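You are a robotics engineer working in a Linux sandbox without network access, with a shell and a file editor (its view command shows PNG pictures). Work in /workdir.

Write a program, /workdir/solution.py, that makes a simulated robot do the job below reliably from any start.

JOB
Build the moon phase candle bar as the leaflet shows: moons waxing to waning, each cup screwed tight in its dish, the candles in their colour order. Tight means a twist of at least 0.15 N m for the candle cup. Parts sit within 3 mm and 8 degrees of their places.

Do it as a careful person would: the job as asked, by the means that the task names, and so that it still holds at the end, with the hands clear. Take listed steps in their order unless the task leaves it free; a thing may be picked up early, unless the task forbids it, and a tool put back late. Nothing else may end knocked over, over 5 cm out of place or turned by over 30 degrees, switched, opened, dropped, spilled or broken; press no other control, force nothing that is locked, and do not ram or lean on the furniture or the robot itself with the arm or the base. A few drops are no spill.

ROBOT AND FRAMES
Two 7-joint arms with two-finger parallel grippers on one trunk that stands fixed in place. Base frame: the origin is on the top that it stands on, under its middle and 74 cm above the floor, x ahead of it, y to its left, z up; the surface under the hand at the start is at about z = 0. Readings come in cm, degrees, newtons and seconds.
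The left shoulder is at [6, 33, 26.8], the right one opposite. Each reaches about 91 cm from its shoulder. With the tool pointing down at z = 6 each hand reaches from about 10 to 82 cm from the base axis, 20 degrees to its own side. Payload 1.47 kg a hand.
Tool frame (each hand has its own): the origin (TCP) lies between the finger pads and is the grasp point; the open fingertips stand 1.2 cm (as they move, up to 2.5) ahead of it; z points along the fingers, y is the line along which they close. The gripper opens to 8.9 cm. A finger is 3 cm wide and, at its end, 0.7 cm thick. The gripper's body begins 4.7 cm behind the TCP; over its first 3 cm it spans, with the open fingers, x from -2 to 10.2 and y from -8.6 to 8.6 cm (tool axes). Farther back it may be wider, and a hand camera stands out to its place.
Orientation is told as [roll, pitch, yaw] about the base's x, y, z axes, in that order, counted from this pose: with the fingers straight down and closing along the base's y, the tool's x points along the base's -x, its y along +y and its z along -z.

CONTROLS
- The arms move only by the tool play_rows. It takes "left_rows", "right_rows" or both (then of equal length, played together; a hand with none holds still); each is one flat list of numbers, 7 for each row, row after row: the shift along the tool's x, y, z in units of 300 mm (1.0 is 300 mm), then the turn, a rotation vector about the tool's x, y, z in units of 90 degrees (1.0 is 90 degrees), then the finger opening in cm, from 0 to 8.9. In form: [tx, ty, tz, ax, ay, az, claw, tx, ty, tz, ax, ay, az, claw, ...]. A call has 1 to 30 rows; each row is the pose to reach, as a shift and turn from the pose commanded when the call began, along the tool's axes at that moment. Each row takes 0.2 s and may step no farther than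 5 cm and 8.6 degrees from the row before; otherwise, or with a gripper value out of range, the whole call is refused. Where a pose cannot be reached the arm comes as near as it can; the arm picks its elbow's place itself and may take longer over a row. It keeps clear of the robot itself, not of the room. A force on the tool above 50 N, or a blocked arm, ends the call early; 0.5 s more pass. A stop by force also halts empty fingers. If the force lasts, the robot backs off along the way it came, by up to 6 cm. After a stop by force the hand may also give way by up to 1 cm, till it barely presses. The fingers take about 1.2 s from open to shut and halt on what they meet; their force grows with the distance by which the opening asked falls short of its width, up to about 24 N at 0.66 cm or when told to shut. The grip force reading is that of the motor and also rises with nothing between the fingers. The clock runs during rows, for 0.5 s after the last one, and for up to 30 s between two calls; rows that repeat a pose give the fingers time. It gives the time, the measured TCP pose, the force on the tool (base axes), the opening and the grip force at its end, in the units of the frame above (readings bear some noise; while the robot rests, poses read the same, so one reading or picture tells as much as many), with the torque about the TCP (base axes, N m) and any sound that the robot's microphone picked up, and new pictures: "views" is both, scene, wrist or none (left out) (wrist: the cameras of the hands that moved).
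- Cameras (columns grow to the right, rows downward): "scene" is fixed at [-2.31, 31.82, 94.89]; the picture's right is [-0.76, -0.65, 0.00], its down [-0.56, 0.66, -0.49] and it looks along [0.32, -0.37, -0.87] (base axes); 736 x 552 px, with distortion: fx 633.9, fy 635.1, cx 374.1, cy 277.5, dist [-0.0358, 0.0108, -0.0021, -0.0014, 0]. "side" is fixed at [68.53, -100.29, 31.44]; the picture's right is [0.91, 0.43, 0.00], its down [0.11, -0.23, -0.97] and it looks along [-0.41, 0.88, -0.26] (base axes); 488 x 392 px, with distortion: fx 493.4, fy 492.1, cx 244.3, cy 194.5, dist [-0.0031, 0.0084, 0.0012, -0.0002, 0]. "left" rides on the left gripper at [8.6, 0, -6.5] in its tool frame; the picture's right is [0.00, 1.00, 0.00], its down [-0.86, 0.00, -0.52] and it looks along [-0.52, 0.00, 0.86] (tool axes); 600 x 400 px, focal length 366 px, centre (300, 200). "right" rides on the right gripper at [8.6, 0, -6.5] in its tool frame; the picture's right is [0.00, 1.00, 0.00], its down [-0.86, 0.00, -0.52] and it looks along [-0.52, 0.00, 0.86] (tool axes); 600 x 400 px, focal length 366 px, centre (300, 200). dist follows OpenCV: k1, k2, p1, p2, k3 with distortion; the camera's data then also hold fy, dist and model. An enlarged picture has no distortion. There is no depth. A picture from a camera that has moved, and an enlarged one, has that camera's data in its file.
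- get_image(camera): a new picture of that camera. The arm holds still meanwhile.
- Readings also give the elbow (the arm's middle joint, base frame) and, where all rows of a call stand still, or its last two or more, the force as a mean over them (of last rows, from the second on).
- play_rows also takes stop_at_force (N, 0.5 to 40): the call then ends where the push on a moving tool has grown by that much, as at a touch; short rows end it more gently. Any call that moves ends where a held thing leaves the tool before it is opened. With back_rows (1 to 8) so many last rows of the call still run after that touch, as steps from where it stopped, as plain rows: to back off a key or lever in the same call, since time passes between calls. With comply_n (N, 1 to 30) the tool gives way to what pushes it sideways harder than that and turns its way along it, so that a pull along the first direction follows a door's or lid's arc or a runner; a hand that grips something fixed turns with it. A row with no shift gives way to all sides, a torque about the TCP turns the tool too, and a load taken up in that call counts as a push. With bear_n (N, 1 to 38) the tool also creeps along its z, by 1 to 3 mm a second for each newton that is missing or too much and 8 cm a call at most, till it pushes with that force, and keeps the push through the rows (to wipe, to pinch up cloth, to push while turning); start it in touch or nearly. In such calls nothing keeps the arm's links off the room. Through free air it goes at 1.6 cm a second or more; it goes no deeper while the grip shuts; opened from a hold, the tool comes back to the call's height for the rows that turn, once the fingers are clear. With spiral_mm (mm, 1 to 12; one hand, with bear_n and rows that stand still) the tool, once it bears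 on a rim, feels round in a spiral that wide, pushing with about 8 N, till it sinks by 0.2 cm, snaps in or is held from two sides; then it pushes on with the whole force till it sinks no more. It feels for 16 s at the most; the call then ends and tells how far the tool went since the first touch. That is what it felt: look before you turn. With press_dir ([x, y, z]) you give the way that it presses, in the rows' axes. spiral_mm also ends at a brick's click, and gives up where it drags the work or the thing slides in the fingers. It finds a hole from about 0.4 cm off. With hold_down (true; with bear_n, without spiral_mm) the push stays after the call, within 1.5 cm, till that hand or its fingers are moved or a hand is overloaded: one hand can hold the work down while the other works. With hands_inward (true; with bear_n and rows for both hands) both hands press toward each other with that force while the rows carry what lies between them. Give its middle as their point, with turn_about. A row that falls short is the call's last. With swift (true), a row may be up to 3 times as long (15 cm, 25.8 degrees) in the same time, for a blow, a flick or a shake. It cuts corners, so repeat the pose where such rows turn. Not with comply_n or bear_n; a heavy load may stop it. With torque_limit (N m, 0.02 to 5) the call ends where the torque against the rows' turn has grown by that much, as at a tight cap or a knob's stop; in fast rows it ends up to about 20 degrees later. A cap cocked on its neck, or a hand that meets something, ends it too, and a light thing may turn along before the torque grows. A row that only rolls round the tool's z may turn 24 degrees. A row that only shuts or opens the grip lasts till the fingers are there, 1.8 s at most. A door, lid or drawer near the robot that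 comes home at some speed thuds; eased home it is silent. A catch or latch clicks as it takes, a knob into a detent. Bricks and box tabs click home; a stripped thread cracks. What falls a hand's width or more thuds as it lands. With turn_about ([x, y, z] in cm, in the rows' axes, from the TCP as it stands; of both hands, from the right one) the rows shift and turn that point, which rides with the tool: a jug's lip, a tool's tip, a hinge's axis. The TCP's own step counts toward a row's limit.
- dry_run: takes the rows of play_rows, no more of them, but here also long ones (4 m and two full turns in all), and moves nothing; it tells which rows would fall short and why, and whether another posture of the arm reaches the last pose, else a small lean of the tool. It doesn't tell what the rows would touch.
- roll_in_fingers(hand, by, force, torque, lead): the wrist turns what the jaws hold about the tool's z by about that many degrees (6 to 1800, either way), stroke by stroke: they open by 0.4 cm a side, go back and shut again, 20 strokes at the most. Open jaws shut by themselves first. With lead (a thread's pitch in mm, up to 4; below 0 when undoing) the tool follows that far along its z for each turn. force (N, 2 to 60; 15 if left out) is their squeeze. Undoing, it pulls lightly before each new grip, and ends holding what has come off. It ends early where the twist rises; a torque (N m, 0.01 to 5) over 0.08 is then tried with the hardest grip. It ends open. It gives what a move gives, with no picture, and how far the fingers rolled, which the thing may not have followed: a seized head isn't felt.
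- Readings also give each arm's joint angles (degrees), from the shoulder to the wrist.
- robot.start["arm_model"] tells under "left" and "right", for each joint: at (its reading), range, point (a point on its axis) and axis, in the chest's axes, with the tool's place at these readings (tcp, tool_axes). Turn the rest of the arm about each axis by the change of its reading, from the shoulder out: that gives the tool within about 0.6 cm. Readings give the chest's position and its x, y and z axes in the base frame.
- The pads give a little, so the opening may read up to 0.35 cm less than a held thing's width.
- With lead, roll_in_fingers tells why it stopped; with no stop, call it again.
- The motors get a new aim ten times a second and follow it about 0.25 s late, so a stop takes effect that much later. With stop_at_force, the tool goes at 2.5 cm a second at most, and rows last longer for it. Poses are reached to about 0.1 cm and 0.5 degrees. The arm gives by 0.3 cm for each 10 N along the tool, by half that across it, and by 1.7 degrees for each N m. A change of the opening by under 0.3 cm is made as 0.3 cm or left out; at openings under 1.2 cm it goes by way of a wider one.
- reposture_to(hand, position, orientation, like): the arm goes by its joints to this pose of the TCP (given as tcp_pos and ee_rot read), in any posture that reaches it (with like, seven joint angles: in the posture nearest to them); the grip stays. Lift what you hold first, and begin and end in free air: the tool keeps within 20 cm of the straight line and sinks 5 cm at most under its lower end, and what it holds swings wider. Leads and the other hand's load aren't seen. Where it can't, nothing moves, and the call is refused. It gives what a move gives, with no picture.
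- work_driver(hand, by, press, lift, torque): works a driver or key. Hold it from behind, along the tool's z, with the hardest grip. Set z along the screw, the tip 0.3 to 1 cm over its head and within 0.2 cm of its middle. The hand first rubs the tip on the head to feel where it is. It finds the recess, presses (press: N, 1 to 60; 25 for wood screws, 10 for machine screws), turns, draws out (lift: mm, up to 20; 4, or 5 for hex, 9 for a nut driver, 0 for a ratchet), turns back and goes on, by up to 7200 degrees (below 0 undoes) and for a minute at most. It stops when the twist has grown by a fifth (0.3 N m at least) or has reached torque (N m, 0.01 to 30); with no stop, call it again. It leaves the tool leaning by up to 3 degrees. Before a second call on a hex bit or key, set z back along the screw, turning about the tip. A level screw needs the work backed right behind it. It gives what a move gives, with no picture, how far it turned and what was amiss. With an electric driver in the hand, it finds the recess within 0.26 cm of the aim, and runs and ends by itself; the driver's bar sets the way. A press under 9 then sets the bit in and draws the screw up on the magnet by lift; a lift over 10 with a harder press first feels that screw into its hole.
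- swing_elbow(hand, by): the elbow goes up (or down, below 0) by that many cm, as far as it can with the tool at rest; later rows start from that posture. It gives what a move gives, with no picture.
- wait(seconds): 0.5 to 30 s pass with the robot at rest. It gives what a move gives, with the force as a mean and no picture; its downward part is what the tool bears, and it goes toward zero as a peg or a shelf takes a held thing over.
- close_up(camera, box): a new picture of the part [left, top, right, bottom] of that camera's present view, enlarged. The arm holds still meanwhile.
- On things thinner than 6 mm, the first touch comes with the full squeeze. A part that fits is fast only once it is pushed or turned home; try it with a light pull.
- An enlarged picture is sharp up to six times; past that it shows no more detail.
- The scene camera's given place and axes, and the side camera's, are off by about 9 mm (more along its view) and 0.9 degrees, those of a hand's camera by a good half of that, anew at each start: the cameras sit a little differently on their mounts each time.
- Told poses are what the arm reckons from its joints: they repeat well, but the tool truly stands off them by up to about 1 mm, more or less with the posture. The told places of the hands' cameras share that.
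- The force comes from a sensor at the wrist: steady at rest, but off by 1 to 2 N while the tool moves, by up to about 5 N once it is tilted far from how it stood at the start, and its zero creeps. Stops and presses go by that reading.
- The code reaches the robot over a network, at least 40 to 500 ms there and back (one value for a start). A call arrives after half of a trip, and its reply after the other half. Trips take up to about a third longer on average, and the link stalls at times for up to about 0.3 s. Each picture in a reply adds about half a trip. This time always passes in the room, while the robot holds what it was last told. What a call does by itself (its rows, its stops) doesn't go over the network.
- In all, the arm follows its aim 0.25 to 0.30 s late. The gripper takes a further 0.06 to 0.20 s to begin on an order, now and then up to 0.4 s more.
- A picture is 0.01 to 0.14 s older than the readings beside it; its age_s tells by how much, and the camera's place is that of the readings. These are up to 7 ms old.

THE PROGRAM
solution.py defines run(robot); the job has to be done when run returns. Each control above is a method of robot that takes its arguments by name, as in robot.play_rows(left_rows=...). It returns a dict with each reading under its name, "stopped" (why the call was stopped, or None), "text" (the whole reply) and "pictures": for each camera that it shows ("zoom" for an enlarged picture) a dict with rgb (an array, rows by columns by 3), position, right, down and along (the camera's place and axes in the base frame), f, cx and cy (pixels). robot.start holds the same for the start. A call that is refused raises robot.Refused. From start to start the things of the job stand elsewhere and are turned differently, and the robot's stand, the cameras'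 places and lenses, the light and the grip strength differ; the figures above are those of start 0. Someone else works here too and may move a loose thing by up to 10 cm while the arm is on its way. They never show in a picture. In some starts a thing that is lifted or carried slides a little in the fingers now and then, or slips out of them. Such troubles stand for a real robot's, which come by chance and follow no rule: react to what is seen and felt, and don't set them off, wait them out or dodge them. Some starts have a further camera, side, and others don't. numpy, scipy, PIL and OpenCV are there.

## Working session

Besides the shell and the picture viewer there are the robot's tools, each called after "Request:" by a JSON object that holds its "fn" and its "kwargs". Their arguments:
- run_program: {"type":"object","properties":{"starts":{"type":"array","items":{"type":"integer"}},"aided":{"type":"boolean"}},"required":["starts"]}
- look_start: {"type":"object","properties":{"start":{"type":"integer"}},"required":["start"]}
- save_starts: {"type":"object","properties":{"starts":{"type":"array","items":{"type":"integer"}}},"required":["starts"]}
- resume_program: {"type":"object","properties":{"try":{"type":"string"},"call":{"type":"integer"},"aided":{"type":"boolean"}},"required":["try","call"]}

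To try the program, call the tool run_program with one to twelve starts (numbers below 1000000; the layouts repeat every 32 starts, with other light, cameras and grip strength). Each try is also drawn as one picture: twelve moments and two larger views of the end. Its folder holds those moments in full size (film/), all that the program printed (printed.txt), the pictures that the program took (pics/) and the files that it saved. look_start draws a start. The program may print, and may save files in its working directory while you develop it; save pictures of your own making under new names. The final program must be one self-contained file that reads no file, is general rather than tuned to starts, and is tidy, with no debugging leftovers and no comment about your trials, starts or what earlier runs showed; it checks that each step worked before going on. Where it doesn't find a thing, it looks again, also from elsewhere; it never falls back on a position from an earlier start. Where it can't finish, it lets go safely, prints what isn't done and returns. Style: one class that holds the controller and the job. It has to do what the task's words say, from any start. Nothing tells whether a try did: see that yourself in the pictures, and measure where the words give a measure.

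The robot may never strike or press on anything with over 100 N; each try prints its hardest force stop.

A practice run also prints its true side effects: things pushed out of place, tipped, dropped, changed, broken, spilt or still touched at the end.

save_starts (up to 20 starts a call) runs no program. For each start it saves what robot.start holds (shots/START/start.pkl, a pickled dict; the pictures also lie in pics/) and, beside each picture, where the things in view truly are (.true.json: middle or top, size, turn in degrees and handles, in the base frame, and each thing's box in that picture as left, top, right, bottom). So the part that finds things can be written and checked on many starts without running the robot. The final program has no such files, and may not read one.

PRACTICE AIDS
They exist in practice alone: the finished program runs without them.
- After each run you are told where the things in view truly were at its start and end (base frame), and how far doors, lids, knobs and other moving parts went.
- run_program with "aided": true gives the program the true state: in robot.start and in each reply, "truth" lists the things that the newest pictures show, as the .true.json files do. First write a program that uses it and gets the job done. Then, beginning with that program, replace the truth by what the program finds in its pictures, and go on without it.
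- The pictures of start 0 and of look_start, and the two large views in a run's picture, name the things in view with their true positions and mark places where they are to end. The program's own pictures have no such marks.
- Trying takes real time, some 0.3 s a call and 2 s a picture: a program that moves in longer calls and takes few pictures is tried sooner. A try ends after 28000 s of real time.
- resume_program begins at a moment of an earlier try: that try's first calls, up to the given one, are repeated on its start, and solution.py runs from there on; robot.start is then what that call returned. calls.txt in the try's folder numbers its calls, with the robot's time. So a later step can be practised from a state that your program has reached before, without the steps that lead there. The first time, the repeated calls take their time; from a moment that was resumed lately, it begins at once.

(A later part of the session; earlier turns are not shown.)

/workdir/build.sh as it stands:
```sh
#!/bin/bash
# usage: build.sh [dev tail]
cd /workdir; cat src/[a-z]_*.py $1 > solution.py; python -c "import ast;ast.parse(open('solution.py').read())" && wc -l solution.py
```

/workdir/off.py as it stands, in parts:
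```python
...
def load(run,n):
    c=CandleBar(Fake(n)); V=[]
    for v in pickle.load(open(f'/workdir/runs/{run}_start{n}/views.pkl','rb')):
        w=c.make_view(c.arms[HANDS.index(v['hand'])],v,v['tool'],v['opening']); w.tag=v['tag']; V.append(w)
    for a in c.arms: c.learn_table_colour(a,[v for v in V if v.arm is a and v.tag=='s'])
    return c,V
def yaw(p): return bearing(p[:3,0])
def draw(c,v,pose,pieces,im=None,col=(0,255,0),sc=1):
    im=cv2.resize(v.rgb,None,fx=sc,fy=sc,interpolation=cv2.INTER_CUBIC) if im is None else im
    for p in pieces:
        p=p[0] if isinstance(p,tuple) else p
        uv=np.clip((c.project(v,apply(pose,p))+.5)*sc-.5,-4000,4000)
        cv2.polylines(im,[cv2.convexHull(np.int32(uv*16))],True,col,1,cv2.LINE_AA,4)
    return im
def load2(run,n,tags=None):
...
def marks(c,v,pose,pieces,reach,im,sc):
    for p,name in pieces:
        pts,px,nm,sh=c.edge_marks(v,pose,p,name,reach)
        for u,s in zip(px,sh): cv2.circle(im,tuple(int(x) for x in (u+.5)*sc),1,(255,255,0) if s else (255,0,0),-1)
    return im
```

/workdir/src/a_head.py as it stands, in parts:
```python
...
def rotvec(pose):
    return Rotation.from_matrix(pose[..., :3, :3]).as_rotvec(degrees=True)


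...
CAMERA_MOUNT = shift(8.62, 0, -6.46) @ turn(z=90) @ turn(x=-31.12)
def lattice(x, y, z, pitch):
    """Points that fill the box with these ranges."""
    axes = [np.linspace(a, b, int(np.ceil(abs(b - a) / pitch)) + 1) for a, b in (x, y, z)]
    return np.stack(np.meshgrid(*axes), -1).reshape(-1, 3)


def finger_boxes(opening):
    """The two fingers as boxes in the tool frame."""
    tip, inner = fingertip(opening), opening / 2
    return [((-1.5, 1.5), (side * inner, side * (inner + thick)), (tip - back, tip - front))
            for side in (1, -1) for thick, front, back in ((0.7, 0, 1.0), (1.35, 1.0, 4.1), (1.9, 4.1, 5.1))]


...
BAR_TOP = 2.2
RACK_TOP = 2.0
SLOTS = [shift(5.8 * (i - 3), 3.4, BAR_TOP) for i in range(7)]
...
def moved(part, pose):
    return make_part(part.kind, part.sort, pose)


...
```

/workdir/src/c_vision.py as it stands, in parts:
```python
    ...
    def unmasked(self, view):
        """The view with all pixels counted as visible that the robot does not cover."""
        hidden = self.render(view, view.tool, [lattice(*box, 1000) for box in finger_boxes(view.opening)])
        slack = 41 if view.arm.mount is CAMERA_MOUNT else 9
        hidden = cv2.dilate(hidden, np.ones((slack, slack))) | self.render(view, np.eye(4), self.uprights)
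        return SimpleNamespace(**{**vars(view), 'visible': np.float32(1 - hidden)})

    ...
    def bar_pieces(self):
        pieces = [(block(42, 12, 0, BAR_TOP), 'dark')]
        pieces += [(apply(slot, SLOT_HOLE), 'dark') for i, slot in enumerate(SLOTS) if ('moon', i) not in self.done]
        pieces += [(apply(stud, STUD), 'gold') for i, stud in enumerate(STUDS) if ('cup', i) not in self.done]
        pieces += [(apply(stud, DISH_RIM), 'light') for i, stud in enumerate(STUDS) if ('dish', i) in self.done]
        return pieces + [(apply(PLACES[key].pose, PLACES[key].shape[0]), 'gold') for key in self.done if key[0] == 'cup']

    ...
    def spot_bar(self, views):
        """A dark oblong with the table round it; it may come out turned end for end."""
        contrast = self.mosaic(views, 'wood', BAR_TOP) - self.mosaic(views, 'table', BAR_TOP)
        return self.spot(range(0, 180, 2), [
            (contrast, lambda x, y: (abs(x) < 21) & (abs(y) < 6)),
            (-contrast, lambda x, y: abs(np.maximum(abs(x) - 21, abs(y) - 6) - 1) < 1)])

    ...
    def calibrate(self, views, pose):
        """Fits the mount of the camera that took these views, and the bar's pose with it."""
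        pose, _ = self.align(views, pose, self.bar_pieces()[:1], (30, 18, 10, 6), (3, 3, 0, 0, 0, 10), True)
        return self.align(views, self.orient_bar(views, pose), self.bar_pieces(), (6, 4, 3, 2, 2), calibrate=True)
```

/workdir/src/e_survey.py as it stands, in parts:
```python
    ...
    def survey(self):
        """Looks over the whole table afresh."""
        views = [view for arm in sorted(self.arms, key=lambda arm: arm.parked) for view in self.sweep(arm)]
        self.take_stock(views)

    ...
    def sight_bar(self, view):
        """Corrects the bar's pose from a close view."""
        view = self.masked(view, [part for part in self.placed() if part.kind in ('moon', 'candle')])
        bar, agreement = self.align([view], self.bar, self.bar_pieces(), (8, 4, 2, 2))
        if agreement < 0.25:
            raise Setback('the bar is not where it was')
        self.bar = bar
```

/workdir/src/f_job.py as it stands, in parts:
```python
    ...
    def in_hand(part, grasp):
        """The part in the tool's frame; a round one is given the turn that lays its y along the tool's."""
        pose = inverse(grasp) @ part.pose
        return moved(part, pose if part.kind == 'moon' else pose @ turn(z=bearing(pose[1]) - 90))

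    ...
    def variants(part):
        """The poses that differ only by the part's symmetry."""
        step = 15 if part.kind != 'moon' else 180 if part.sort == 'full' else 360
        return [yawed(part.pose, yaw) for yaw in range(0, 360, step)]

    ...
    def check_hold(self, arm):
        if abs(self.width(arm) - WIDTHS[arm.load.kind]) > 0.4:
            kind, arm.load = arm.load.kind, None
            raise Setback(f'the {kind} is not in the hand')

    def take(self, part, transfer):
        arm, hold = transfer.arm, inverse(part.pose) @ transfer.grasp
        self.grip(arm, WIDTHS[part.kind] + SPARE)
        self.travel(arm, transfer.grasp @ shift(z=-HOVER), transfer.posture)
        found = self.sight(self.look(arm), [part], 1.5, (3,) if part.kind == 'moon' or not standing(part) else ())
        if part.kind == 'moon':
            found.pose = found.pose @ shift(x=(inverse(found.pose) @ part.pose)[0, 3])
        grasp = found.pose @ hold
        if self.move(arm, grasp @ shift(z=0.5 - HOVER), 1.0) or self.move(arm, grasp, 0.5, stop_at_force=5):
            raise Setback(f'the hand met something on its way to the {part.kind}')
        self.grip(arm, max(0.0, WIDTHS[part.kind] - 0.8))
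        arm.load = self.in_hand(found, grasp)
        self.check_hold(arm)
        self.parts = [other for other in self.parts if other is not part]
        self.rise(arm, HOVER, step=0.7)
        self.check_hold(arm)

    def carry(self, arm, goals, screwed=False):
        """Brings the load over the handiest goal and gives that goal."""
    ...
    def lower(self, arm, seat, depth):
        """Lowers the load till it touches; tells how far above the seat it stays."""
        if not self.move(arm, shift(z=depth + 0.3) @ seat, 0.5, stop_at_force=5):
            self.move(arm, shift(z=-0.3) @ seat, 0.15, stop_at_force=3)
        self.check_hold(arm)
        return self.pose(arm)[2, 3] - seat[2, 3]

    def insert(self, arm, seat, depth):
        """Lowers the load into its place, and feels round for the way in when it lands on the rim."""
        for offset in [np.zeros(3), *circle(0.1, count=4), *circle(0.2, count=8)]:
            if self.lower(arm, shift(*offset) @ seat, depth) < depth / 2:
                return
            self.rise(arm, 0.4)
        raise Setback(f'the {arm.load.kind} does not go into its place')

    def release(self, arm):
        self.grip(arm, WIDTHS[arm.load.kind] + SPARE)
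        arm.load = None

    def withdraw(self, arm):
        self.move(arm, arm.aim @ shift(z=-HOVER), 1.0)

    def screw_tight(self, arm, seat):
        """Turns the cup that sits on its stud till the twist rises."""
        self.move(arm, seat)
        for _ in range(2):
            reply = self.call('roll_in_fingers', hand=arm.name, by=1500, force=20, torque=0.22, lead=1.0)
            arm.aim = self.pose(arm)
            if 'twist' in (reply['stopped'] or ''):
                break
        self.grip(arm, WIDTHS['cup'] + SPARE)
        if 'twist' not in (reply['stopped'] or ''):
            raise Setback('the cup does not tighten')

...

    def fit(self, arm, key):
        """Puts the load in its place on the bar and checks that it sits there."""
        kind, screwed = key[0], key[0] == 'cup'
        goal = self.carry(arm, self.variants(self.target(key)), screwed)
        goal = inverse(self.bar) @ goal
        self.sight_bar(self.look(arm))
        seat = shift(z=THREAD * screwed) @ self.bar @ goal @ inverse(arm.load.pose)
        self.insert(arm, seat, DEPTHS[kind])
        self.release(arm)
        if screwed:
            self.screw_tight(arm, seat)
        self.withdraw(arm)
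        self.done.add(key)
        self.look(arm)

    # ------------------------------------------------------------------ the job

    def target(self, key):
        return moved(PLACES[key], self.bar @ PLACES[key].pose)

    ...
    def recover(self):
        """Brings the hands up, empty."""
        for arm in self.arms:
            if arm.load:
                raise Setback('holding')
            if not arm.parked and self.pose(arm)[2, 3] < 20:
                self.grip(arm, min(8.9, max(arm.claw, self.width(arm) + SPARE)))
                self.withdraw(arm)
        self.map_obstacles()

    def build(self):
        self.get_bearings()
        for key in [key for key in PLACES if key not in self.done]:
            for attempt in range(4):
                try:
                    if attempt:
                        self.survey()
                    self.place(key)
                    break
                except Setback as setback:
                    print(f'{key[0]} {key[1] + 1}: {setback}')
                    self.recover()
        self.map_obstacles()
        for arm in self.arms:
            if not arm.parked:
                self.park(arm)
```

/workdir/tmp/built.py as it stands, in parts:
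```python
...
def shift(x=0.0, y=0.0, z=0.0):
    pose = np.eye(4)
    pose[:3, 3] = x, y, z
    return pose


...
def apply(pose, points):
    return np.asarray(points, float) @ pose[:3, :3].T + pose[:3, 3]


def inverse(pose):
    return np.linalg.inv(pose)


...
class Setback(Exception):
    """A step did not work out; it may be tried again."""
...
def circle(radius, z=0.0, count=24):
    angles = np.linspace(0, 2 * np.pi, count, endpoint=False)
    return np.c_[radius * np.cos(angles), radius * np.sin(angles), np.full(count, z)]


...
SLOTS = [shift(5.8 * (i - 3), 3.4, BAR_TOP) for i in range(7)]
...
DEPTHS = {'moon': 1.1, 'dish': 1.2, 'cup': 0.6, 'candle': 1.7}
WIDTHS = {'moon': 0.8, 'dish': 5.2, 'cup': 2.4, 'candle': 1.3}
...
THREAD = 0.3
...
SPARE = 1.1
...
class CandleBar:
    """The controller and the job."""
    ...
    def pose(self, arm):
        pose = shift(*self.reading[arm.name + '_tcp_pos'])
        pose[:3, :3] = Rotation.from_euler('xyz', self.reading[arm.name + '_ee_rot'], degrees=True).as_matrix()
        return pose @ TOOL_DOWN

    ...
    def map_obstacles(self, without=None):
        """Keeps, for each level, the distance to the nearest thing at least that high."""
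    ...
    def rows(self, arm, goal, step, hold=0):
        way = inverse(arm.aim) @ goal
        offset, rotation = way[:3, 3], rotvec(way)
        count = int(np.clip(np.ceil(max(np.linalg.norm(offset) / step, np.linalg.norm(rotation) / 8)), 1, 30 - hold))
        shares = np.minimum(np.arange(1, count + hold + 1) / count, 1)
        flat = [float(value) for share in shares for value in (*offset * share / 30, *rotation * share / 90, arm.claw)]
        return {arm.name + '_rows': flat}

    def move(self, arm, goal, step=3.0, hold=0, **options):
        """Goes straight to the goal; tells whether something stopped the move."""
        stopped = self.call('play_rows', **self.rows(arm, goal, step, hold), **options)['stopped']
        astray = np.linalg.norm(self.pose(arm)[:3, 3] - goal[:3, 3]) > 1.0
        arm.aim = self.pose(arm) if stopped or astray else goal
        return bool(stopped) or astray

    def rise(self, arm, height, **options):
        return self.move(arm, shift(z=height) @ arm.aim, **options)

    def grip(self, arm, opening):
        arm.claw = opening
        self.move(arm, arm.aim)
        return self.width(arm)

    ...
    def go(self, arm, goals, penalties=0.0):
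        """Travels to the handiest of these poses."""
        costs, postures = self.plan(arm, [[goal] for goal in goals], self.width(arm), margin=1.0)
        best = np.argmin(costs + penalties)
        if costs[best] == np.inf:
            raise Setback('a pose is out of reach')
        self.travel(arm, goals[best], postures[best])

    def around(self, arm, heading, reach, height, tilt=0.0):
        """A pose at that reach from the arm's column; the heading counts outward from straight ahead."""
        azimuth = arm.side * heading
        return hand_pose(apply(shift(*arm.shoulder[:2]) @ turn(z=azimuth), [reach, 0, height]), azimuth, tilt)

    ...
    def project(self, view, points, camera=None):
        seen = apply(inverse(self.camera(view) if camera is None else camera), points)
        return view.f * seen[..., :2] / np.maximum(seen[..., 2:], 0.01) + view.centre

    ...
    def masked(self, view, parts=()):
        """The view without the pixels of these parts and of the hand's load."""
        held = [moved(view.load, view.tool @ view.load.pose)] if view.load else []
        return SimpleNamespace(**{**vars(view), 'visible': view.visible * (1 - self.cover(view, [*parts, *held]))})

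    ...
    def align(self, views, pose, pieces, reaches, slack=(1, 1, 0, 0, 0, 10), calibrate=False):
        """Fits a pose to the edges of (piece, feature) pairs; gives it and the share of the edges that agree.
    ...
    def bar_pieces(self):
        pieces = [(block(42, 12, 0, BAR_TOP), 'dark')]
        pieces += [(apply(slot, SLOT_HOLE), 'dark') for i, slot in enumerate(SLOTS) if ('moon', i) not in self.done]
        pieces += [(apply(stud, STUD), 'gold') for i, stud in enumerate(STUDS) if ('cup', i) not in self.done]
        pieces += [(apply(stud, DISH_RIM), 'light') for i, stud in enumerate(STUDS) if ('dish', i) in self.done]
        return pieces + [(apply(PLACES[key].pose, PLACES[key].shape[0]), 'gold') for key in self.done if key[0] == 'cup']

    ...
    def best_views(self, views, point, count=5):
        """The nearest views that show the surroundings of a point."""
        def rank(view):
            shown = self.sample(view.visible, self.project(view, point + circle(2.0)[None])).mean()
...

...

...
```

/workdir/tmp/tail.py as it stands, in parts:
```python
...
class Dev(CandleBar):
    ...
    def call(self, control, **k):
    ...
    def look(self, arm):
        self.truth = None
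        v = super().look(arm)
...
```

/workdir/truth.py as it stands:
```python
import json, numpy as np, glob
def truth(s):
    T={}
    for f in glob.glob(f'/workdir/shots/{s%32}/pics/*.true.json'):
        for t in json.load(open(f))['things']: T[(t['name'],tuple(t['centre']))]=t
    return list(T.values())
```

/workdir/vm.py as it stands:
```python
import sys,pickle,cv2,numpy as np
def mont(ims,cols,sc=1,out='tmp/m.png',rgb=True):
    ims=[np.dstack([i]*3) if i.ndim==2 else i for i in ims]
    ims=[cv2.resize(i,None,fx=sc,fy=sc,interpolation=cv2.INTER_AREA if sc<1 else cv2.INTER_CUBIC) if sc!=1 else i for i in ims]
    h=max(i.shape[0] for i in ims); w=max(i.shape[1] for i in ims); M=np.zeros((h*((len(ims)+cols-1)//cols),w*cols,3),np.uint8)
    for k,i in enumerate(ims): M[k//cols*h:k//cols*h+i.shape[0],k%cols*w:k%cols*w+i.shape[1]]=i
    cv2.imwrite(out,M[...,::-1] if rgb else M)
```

View /workdir/start0/pics/000_scene.png

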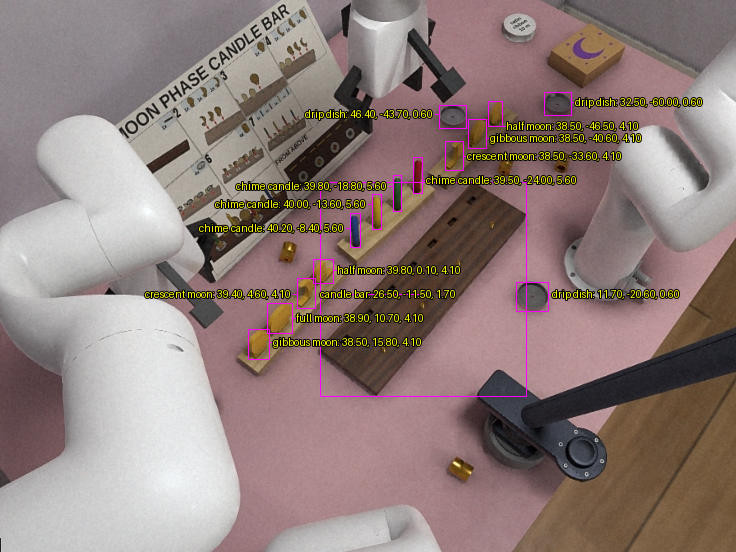

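```bash
cd /workdir && python - <<'EOF'
import re
p='src/f_job.py'; s=open(p).read()
a=s.index('    def insert(self'); b=s.index('    def release(self')
s=s[:a]+'''    def insert(self, arm, seat, depth):
        """Lowers the load into its place, and feels round for the way in when it lands on the rim."""
        if self.lower(arm, seat, depth) > depth / 2:
            self.rise(arm, 0.25)
            self.move(arm, arm.aim, hold=2, bear_n=8, spiral_mm=4, press_dir=(-arm.aim[2, :3]).tolist())
            arm.aim = self.pose(arm)
            self.check_hold(arm)
        if self.pose(arm)[2, 3] - seat[2, 3] > depth / 2:
            self.rise(arm, depth + 1, step=0.5)
            raise Setback(f'the {arm.load.kind} does not go into its place')

'''+s[b:]
s=s.replace('''        arm.load = self.in_hand(found, grasp)
''','''        arm.load, arm.source = self.in_hand(found, grasp), found
''')
a=s.index('    def fit(self'); b=s.index('    # ------------------------------------------------------------------ the job')
s=s[:a]+'''    def put_back(self, arm):
        """Returns the load to where it was taken from."""
        part = arm.source
        seat = self.carry(arm, self.variants(part)) @ inverse(arm.load.pose)
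        try:
            self.insert(arm, seat, DEPTHS[part.kind])
        except Setback:
            if arm.load:
                self.lower(arm, seat, DEPTHS[part.kind])
        self.release(arm)
        self.withdraw(arm)

    def fit(self, arm, key):
        """Puts the load in its place on the bar and checks that it sits there."""
        kind, screwed = key[0], key[0] == 'cup'
        for attempt in range(3):
            goal = self.carry(arm, self.variants(self.target(key)), screwed)
            goal = inverse(self.bar) @ goal
            self.sight_bar(self.look(arm))
            seat = shift(z=THREAD * screwed) @ self.bar @ goal @ inverse(arm.load.pose)
            try:
                self.insert(arm, seat, DEPTHS[kind])
                break
            except Setback:
                if attempt == 2 or not arm.load:
                    raise
        self.release(arm)
        if screwed:
            self.screw_tight(arm, arm.aim)
        self.withdraw(arm)
        self.done.add(key)
        self.look(arm)

'''+s[b:]
s=s.replace('''        self.grip(arm, WIDTHS[arm.load.kind] + SPARE)
        arm.load = None
''','''        if arm.load:
            self.grip(arm, WIDTHS[arm.load.kind] + SPARE)
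        arm.load = None
''')
s=s.replace('''        self.move(arm, seat)
        for _ in range(2):''','''        for _ in range(2):''').replace('def screw_tight(self, arm, seat):','def screw_tight(self, arm):').replace('self.screw_tight(arm, arm.aim)','self.screw_tight(arm)')
s=s.replace('''            if arm.load:
                raise Setback('holding')
''','''            if arm.load:
                self.put_back(arm)
''')
s=s.replace('''            for attempt in range(4):
                try:
                    if attempt:
                        self.survey()
''','''            for attempt in range(3):
                try:
                    if attempt:
                        self.survey()
''')
open(p,'w').write(s)
p='src/e_survey.py'; s=open(p).read()
s=s.replace('''        bar, agreement = self.align([view], self.bar, self.bar_pieces(), (8, 4, 2, 2))
        if agreement < 0.25:
            raise Setback('the bar is not where it was')
        self.bar = bar
''','''        bar, agreement = self.align([view], self.bar, self.bar_pieces(), (8, 4, 2))
        if agreement < 0.25:
            raise Setback('the bar is not where it was')
        self.bar = self.align([view], bar, self.bar_pieces()[1:], (4, 2, 2), (0.3, 0.3, 0, 0, 0, 1))[0]
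''')
open(p,'w').write(s)
EOF
cat > tmp/b.py <<'EOF'
exec(open('/workdir/off.py').read())
c,V=load2('021',0,('fit',))
for v in V:
    c.bar=v.bar; c.done=v.done; c.sight_bar(v); d=inverse(v.bar)@c.bar; print(d[:2,3],yaw(d),(c.bar@SLOTS[0])[:3,3], (v.found@SLOTS[0])[:3,3])
EOF
python tmp/b.py; grep -n "roll_in\|screw" -r notes* 2>/dev/null | head; ls; cat runs/023_start0/printed.txt | head -30
```

```text
[-0.07 -0.27] -0.949246825589978 [29.47  6.03  2.2 ] [29.47  6.03  2.2 ]
build.sh
cal0.py
dev
exp2lib.py
explib.py
model0.py
mont.py
off.py
pics
res.py
runs
shots
solution.py
src
start0
tmp
truth.py
vis.py
vm.py
72 t129  above [-0.05, 0.03, 1.34] [0.5, -0.0, -0.1] F [0.3, 0.0, 0.1] 
73 t132  push (-0.1, 0) [-0.04, -0.03, 0.0] [0.4, -0.1, 0.0] F [-1.3, 1.7, 7.7] 
75 t135  above [0.2, 0.05, 1.31] [0.5, -0.0, -0.1] F [0.2, -0.1, -0.2] 
76 t137  push (0.14, 0) [0.13, -0.01, 0.99] [0.2, -0.3, 0.0] F [-0.5, 0.5, 0.8] 
78 t139  above [0.2, 0.03, 1.27] [-0.2, 0.1, 0.0] F [0.1, 0.1, -0.2] 
79 t146  spiral (0.15, 0) [0.15, 0.04, 0.0] [-0.7, 0.3, -0.7] F [0.0, -0.4, 0.9] e first touch: [-0.05, 0.06, -1.02]|chest position: [-0.0, 0.02, 26.79]|chest axes: [[1.0, 0.0, 0.0], [0.0, 1.0, 0.0], [0.0, 0.0, 1.0]]|stopped in row 3 (left hand): it sank and bears again, or is held from two sides; the commanded pose is now the measured one
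81 t148  above [-0.14, -0.14, 1.34] [-0.3, 0.0, -0.2] F [0.1, 0.0, -0.1] 
82 t159  spiral (-0.12, -0.12) [-0.09, -0.17, -0.06] [0.0, 0.2, -0.4] F [0.3, -0.4, 0.8] e first touch: [-0.04, 0.02, -1.06]|chest position: [-0.0, 0.02, 26.79]|chest axes: [[1.0, 0.0, 0.0], [0.0, 1.0, 0.0], [0.0, 0.0, 1.0]]|stopped in row 3 (left hand): it sank and bears again, or is held from two sides; the commanded pose is now the measured one
84 t162  above [0.2, 0.17, 1.26] [-0.0, 0.1, 0.1] F [0.2, -0.1, 0.1] 
85 t173  spiral (0.25, 0.2) [-0.09, -0.25, -0.05] [-0.3, -0.5, -0.1] F [0.2, -0.3, 0.9]  first touch: [-0.39, -0.43, -1.05]|chest position: [-0.0, 0.02, 26.79]|chest axes: [[1.0, 0.0, 0.0], [0.0, 1.0, 0.0], [0.0, 0.0, 1.0]]|stopped in row 3 (left hand): it sank and bears again, or is held from two sides; the commanded pose is now the measured one
87 t176  above [0.12, -0.01, 1.31] [-0.0, -0.3, -0.1] F [0.4, 0.2, 0.2] 
88 t181  wiggle (0.15, 0) [0.02, 0.03, 0.86] [-0.3, -0.5, -0.0] F [-3.7, 1.2, 6.5] 
90 t183  above [-0.02, -0.16, 1.03] [0.4, 0.1, -0.1] F [0.2, 0.2, -0.1] 
91 t188  wiggle (-0.12, -0.12) [-0.05, -0.2, -0.07] [0.3, 0.3, -0.0] F [-1.4, -0.5, 4.6] 
done 0 calls 92 t 189.2 real 204 cpu 0
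```

```bash
cd /workdir && cat > tmp/b.py <<'EOF'
exec(open('/workdir/off.py').read())
c,V=load2('021',0,('fit',))
v=V[0]
print([t for t in v.truth if 'bar' in t['name']] if v.truth else truth(0))
c.bar=v.bar; c.done=v.done; c.sight_bar(v)
w=c.masked(v)
im=draw(c,v,c.bar,c.bar_pieces(),sc=2); im=marks(c,w,c.bar,c.bar_pieces(),4,im,2)
mont([im],1,1)
print(yaw(v.bar),yaw(c.bar))
EOF
python tmp/b.py
```

```text
[{'name': 'candle bar', 'centre': [26.5, -11.5, 1.7], 'size': [42.0, 11.6, 3.4], 'yaw': -88.0, 'tilt': 0, 'foot_top_z': [0.0, 3.4]}]
-87.96345765877493 -88.9127044843649
```

View /workdir/tmp/m.png

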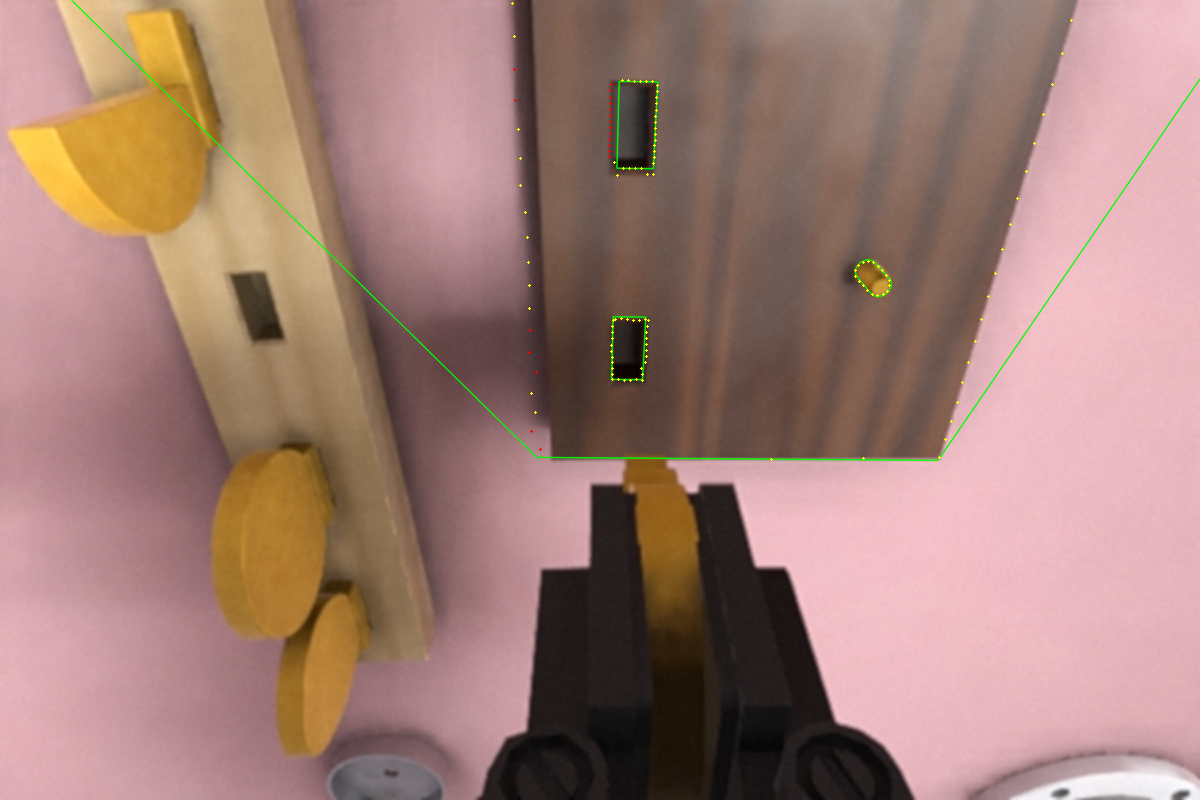

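```bash
cd /workdir && cat > tmp/b.py <<'EOF'
exec(open('/workdir/off.py').read())
print([[t['size'] for t in truth(n) if 'bar' in t['name']] for n in range(6)])
c,V=load2('021',0,('<listcomp>','look_from'))
c.bar=V[-1].bar
D=pickle.load(open('runs/021_start0/views.pkl','rb')); bar=[v['bar'] for v in D['views'] if v['tag']=='peer'][0]
ims=[]
for v in V[12:20:2]:
    im=cv2.resize(v.rgb,None,fx=1.5,fy=1.5,interpolation=cv2.INTER_CUBIC)
    for z,col in ((2.2,(0,255,0)),(0,(0,255,255))):
        P=np.c_[np.linspace(-21,21,60),np.full(60,6),np.full(60,z)]
        for u in c.project(v,apply(bar,np.vstack([P,P*[1,-1,1]]))): 
            if abs(u).max()<2000: cv2.circle(im,tuple(int(x) for x in (u+.5)*1.5),1,col,-1)
    ims.append(im)
mont(ims,2,1)
EOF
python tmp/b.py
```

```text
[[[42.0, 11.6, 3.4]], [[42.0, 11.6, 3.4]], [[42.0, 11.6, 3.4]], [[42.0, 11.6, 3.4]], [[42.0, 11.6, 3.4]], [[42.0, 11.6, 3.4]]]
```

View /workdir/tmp/m.png

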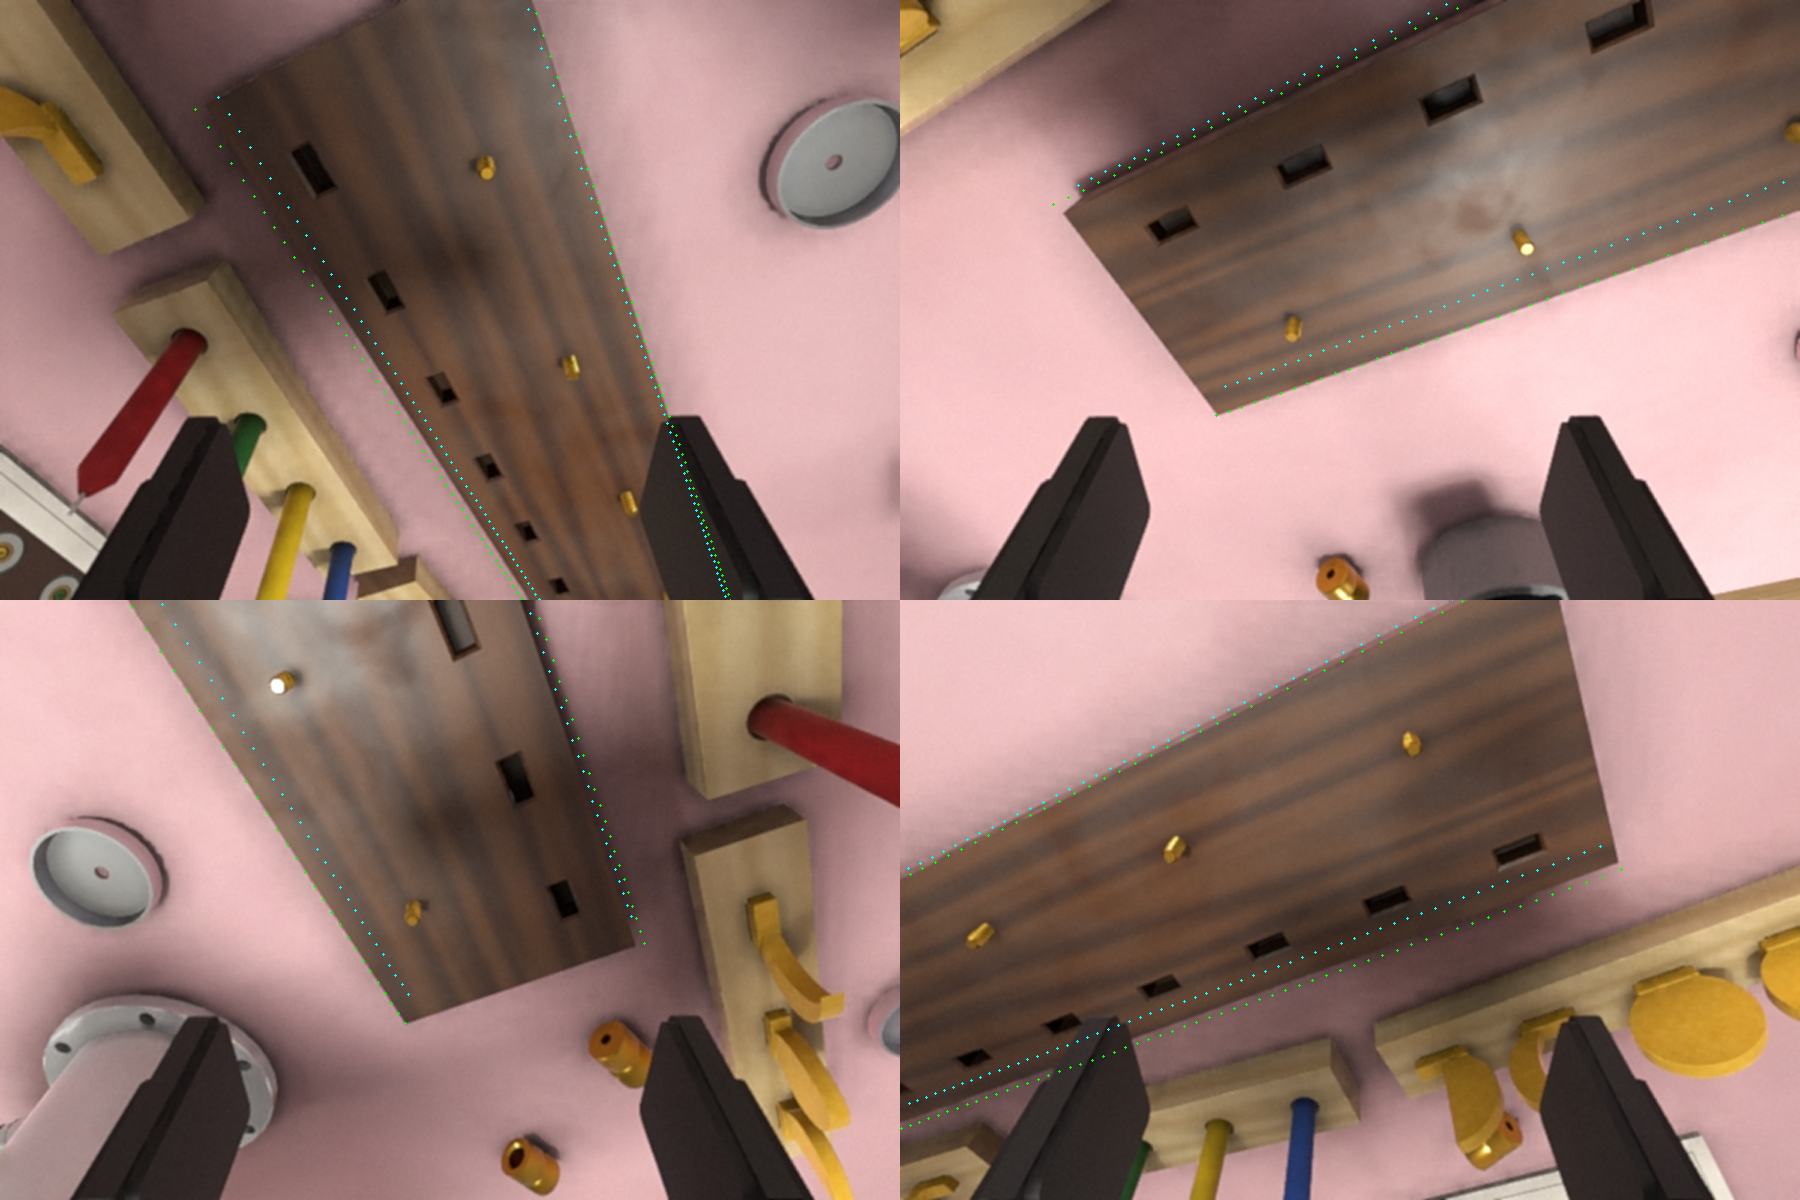

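```bash
cd /workdir && sed -i 's/block(42, 12, 0, BAR_TOP)/BAR/' src/*.py && sed -i 's/^RACK_TOP = 2.0/BAR = lattice((-21, 21), (-6, 5.6), (0, BAR_TOP), 50)\nRACK_TOP = 2.0/' src/a_head.py && sed -i 's/(abs(x) < 21) \& (abs(y) < 6)/(abs(x) < 21) \& (abs(y) < 5.8)/; s/abs(x) - 21, abs(y) - 6) - 1/abs(x) - 21, abs(y) - 5.8) - 1/' src/c_vision.py && grep -n "BAR\b" src/*.py && cat tmp/a.py | head -30 && cat > tmp/b.py <<'EOF'
exec(open('/workdir/off.py').read())
c,V=load2('021',0)
S=[v for v in V if v.tag=='look_from']
for a in c.arms: old=a.mount; a.mount=CAMERA_MOUNT; a.old=old
S=[c.unmasked(v) for v in S]
c.done=set()
sc,bar=c.spot_bar(S[:12])
for a in c.arms:
    b,ag=c.calibrate(c.best_views([v for v in S if v.arm is a],bar[:3,3],11),bar)
    d=inverse(a.old)@a.mount
    print(a.name,ag,b[:2,3],yaw(b),'mount change',d[:3,3],rotvec(d))
v=[v for v in V if v.tag=='fit'][0]
c.bar=b; c.sight_bar(c.unmasked(v)); d=inverse(b)@c.bar; print(d[:2,3],yaw(d),(c.bar@SLOTS[0])[:3,3], (b@SLOTS[0])[:3,3])
w=c.masked(c.unmasked(v)); p=moved(v.load,v.tool@v.load.pose)
im=draw(c,v,p.pose,[p.body[0],p.body[-1],np.vstack(p.shape[1:])],sc=2); im=marks(c,w,c.bar,c.bar_pieces(),4,im,2)
im=draw(c,v,v.tool,[lattice(*box,1000) for box in finger_boxes(v.opening)[::3]],im,(255,0,0),2)
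mont([im],1,1)
EOF
python tmp/b.py
```

```text
src/a_head.py:140:BAR = lattice((-21, 21), (-6, 5.6), (0, BAR_TOP), 50)
src/b_control.py:104:            solids += [apply(self.bar, BAR)] + [apply(self.bar @ stud, STUD) for stud in STUDS]
src/c_vision.py:193:        pieces = [(BAR, 'dark')]
src/d_stock.py:79:        bar = SimpleNamespace(pose=self.bar, body=[BAR])
exec(open('/workdir/off.py').read())
cal=pickle.load(open('tmp/cal.pkl','rb'))
def report(c,n):
    T=truth(n); out=''
    for kind in DEPTHS:
        out+=' |'+kind
        for p in c.parts:
            if p.kind!=kind: continue
            ctr=apply(p.pose,[0.55*(p.kind=='moon' and p.sort!='full'),0,0])
            ts=[t for t in T if p.kind in t['name'] and 'bar' not in t['name']]
            out+=' %d'%(100*p.score)
            if ts:
                t=min(ts,key=lambda t:np.hypot(*(ctr[:2]-t['centre'][:2]))); e=np.hypot(*(ctr[:2]-t['centre'][:2]))
                if e>.25: out+='(e%.1f)'%e
                if p.kind=='moon' and (p.sort not in t['name'] or abs(wrap(yaw(p.pose)-t['yaw']))>8 and p.sort!='full'): out+='WRONG'
    print(n,out)
ims=[]
for n in (0,1,2,3,4,11,13,16):
    c,V=load('015',n)
    for a in c.arms:
        if (n,a.name) in cal: a.mount,c.bar=cal[n,a.name]
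    V=[c.unmasked(v) for v in V]
    t=time.time()
    sc,c.leaflet=c.spot_leaflet(V)
    c.take_stock(V); print('%.1fs %.2f %.0f'%(time.time()-t,sc,yaw(c.leaflet)),end=' ')
    report(c,n)
    H=np.zeros(MAP_SHAPE)
    for h,d in c.levels: H[d==0]=h
    ims.append(cv2.applyColorMap(np.uint8(np.clip(np.sqrt(H/20),0,1)*255),cv2.COLORMAP_TURBO)[20:400,40:760][::-1,::-1,::-1])
mont(ims,2,1.0)
left 0.7335490830636462 [ 26.76 -11.47] -88.06428054550794 mount change [-0.   -0.05  0.02] [-0.07  0.03 -0.04]
right 0.8816326530612245 [ 26.68 -11.48] -87.9786634895037 mount change [ 0.   -0.01  0.01] [-0.02 -0.01  0.01]
[-0.04 -0.27] -0.9242167520867005 [29.47  6.01  2.2 ] [29.46  6.03  2.2 ]
```

View /workdir/tmp/m.png

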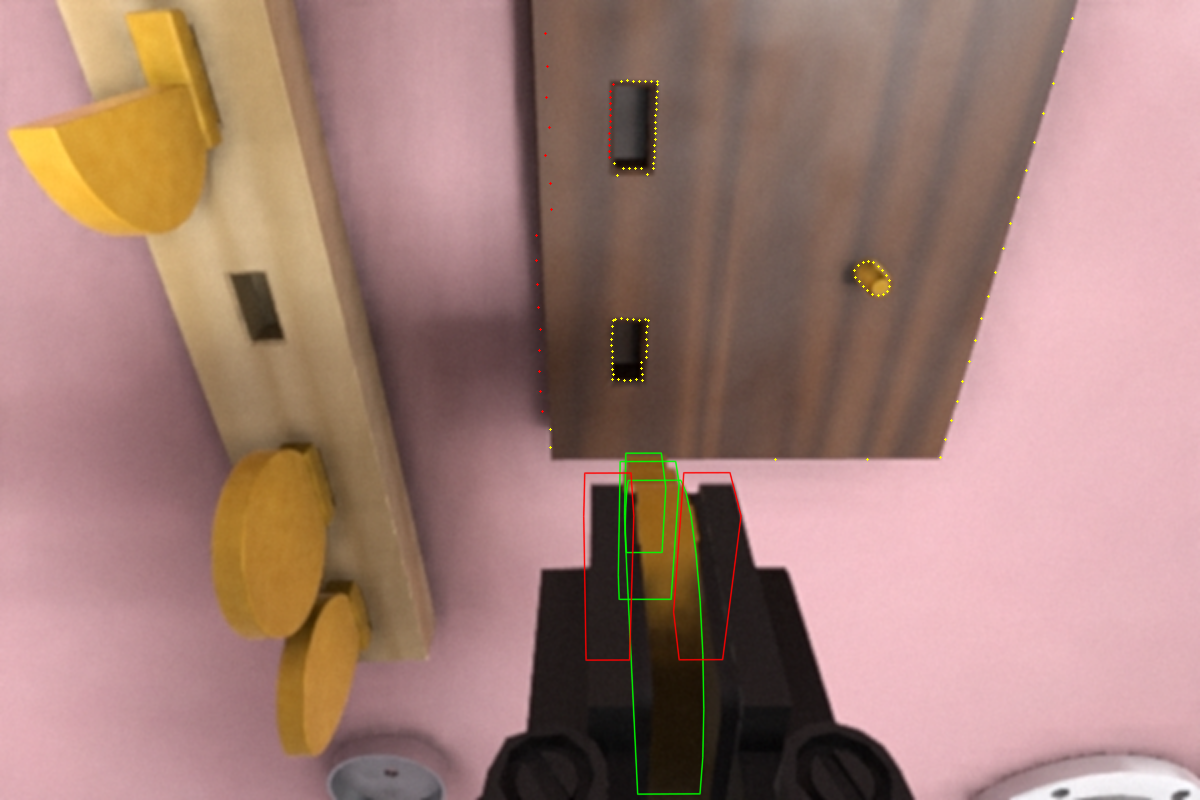

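```bash
cd /workdir && ls runs/021_start0/pics | tail -12; cat runs/021_start0/pics/$(ls runs/021_start0/pics | grep json | tail -1); sed -n 70,76p runs/021_start0/calls.txt | cut -c1-260; cat > tmp/b.py <<'EOF'
exec(open('/workdir/off.py').read())
import json
c,V=load2('021',0)
J=[json.load(open(f)) for f in sorted(glob.glob('runs/021_start0/pics/*.json')) if 'true' not in f and '/000' not in f]
print(len(J),len(V))
for j,v in zip(J,V):
    C=np.eye(4); C[:3,:3]=np.array([j['right'],j['down'],j['along']]).T; C[:3,3]=j['position']
    d=inverse(v.tool@CAMERA_MOUNT)@C
    print(v.arm.name[0],v.tag,d[:3,3],rotvec(d))
EOF
python tmp/b.py
```

```text
071_left.json
071_left.png
074_left.json
074_left.png
077_left.json
077_left.png
080_left.json
080_left.png
087_left.json
087_left.png
089_left.json
089_left.png
{"position": [29.92, -3.64, 19.95], "right": [-0.9994, -0.0355, 0.003], "down": [-0.0288, 0.8543, 0.5189], "along": [-0.021, 0.5185, -0.8548], "f": 366.3, "cx": 300.0, "cy": 200.0, "age_s": 0.023}70 124.3 s get_image
71 125.9 s reposture_to
72 126.2 s get_image
73 129.5 s play_rows
74 131.5 s play_rows
75 132.5 s play_rows
76 133.7 s play_rows
32 32
l look_from [-0.11 -0.04 -0.04] [-0.08 -0.06 -0.04]
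l look_from [-0.01 -0.1  -0.03] [-0.1  -0.14 -0.06]
l look_from [ 0.12 -0.04 -0.02] [ 0.05 -0.17  0.06]
l look_from [ 0.08 -0.06 -0.04] [ 0.08 -0.13 -0.01]
l look_from [ 0.24  0.02 -0.01] [ 0.14 -0.22  0.05]
l look_from [ 0.08  0.02 -0.03] [0.16 0.03 0.03]
r look_from [0.05 0.07 0.04] [-0.15 -0.03  0.02]
r look_from [0.06 0.   0.01] [-0.19 -0.1  -0.01]
r look_from [-0.04  0.01  0.07] [-0.09 -0.15 -0.08]
r look_from [-0.02  0.07 -0.03] [ 0.03 -0.16  0.01]
r look_from [-0.06 -0.02  0.  ] [ 0.03 -0.11 -0.05]
r look_from [ 0.04 -0.1  -0.04] [ 0.05 -0.19  0.02]
r look_from [0.01 0.04 0.03] [-0.12  0.05 -0.04]
r look_from [-0.05 -0.01  0.03] [-0.23 -0.13  0.09]
r look_from [-0.06  0.05  0.02] [ 0.07 -0.2  -0.14]
r look_from [-0.09 -0.07 -0.  ] [-0.03 -0.07  0.  ]
r look_from [-0.06 -0.06 -0.  ] [ 0.12 -0.04  0.02]
r look_from [ 0.01 -0.1   0.  ] [ 0.04  0.02 -0.01]
r look_from [ 0.04 -0.04 -0.01] [0.04 0.05 0.02]
r look_from [0.06 0.   0.04] [-0.08  0.09  0.07]
l look_from [0.04 0.04 0.1 ] [0.09 0.13 0.04]
l look_from [-0.07  0.04  0.04] [0.   0.08 0.12]
l look_from [-0.07  0.04  0.  ] [-0.06 -0.02  0.13]
l look_from [-0.09 -0.04  0.02] [-0.1  -0.05  0.09]
l look_from [ 0.   -0.04 -0.06] [-0.13 -0.16  0.05]
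l look_from [ 0.06 -0.13 -0.04] [-0.24 -0.29 -0.29]
l look_from [ 0.08 -0.07 -0.04] [ 0.02 -0.04  0.09]
l look_from [ 0.08  0.03 -0.01] [ 0.04  0.1  -0.08]
l peer [ 0.04 -0.08 -0.07] [-0.02 -0.11 -0.15]
l take [-0.15 -0.01 -0.04] [-0.09  0.01 -0.  ]
l take [-0.11 -0.07 -0.02] [-0.08  0.01  0.02]
l fit [-0.12 -0.04 -0.04] [-0.14 -0.01 -0.04]
```

```bash
cd /workdir && cat > tmp/b.py <<'EOF'
exec(open('/workdir/off.py').read())
import json
c,V=load2('021',0)
J=[json.load(open(f)) for f in sorted(glob.glob('runs/021_start0/pics/*.json')) if 'true' not in f and '/000' not in f]
for mode in (0,1):
  if mode:
    for j,v in zip(J,V):
        C=np.eye(4); C[:3,:3]=Rotation.from_matrix(np.array([j['right'],j['down'],j['along']]).T).as_matrix(); C[:3,3]=j['position']
        v.tool=C@inverse(CAMERA_MOUNT)
  S=[v for v in V if v.tag=='look_from']
  for a in c.arms: a.mount=CAMERA_MOUNT
  S=[c.unmasked(v) for v in S]
  c.done=set()
  sc,bar=c.spot_bar(S[:12])
  for a in c.arms:
    W=c.best_views([v for v in S if v.arm is a],bar[:3,3],11)
    b,ag=c.calibrate(W,bar)
    d=inverse(CAMERA_MOUNT)@a.mount
    print(a.name,ag,b[:2,3],yaw(b),'mount',d[:3,3],rotvec(d))
    for w in W:
        e=inverse(b)@c.align([w],b,c.bar_pieces(),(4,2,2))[0]; print('   ',e[:2,3],'%.2f'%yaw(e),end='')
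    print()
  v=[v for v in V if v.tag=='fit'][0]
  c.bar=b; c.sight_bar(c.unmasked(v)); d=inverse(b)@c.bar; print(d[:2,3],yaw(d),(c.bar@SLOTS[0])[:3,3], (b@SLOTS[0])[:3,3])
EOF
python tmp/b.py; grep -n "position\|'along'" explib.py exp2lib.py cal0.py | head
```

```text
left 0.7335490830636462 [ 26.76 -11.47] -88.06428054550794 mount [-0.89  0.33  0.24] [-0.2   0.14  0.15]
    [0.03 0.01] -0.04    [ 0.01 -0.01] 0.23    [-0.05  0.  ] -0.04    [-0.02  0.01] 0.07    [0.14 0.05] -0.25    [ 0.   -0.01] -0.06    [-0.02 -0.02] -0.08    [-0.07  0.  ] -0.15
right 0.8816326530612245 [ 26.68 -11.48] -87.9786634895037 mount [ 0.19 -0.04 -1.1 ] [ 0.2  -0.24  0.16]
    [ 0.08 -0.01] -0.07    [0.02 0.  ] 0.02    [-0.02  0.02] -0.10    [-0.03  0.  ] 0.03    [-0.03 -0.02] -0.02    [0.01 0.  ] -0.00    [0.02 0.03] 0.13    [-0.04 -0.03] 0.01
[-0.04 -0.27] -0.9242167520867005 [29.47  6.01  2.2 ] [29.46  6.03  2.2 ]
left 0.7859064012910166 [ 26.84 -11.44] -87.91888577862011 mount [-1.05  0.28  0.28] [-0.27  0.44  0.05]
    [-0.   -0.01] -0.04    [-0.    0.02] 0.10    [-0.05  0.02] -0.02    [ 0.02 -0.02] -0.04    [0.02 0.03] 0.02    [-0.04 -0.01] -0.01    [ 0.03 -0.01] -0.01    [-0.04 -0.01] 0.04
right 0.8586734693877551 [ 26.68 -11.34] -87.93416684276069 mount [ 0.19  0.01 -1.1 ] [ 0.28 -0.19  0.11]
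    [0.06 0.01] 0.03    [ 0.08 -0.01] -0.04    [-0.01  0.01] -0.06    [-0.01 -0.  ] 0.04    [-0.05 -0.01] -0.05    [0.01 0.  ] 0.01    [-0.02  0.02] 0.09    [-0.03 -0.04] 0.09
[ 0.13 -0.01] -0.6919764301934651 [29.66  6.01  2.2 ] [29.45  6.17  2.2 ]
exp2lib.py:43:        s.note(s.r.reposture_to(hand=h, position=p.tolist(), orientation=R2rpy(R).tolist(), like=q.tolist())); s.aim[h] = (p, R)
cal0.py:11:    if mode=='cam': p['P0']=p['position']; p['C0']=np.stack([p['right'],p['down'],p['along']],1)
cal0.py:76:    Pa,Ca=p['position'],np.stack([p['right'],p['down'],p['along']],1); Pb,Cb=p['tcp'][0]+p['tcp'][1]@[8.62,0,-6.46],p['tcp'][1]@CN
```

```bash
cd /workdir && cat > dev/t5.py <<'EOF'

np.set_printoptions(precision=2, suppress=True, linewidth=200)
def run(robot):
    c = CandleBar(robot); L, R = c.arms
    c.clutter[:] = 15; c.map_obstacles(); L.parked = R.parked = True
    def cam(j):
        C = np.eye(4); C[:3, :3] = Rotation.from_matrix(np.array([j['right'], j['down'], j['along']]).T).as_matrix(); C[:3, 3] = j['position']
        return C @ inverse(CAMERA_MOUNT)
    def rep(tag, T):
        d = inverse(L.aim) @ T; print(tag, d[:3, 3], rotvec(d))
    for k, G in enumerate([c.around(L, 30, 40, 30), c.around(L, 10, 45, 25), None, None]):
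        if G is None: c.move(L, L.aim @ shift(3, 2, 4 - 8 * (k % 2)), 1.0)
        else: c.go(L, [G])
        rep('read', c.pose(L))
        rep(' pic', cam(robot.get_image(camera='left')['pictures']['left']))
        rep(' pic', cam(robot.get_image(camera='left')['pictures']['left']))
        c.call('wait', seconds=0.5); rep('wait', c.pose(L))
        rep(' pic', cam(robot.get_image(camera='left')['pictures']['left']))
        r = c.call('play_rows', **c.rows(L, L.aim, 1), views='wrist'); rep('rows', c.pose(L)); rep(' pic', cam(r['pictures']['left']))
EOF
./build.sh dev/t5.py
```

```text
1220 solution.py
```

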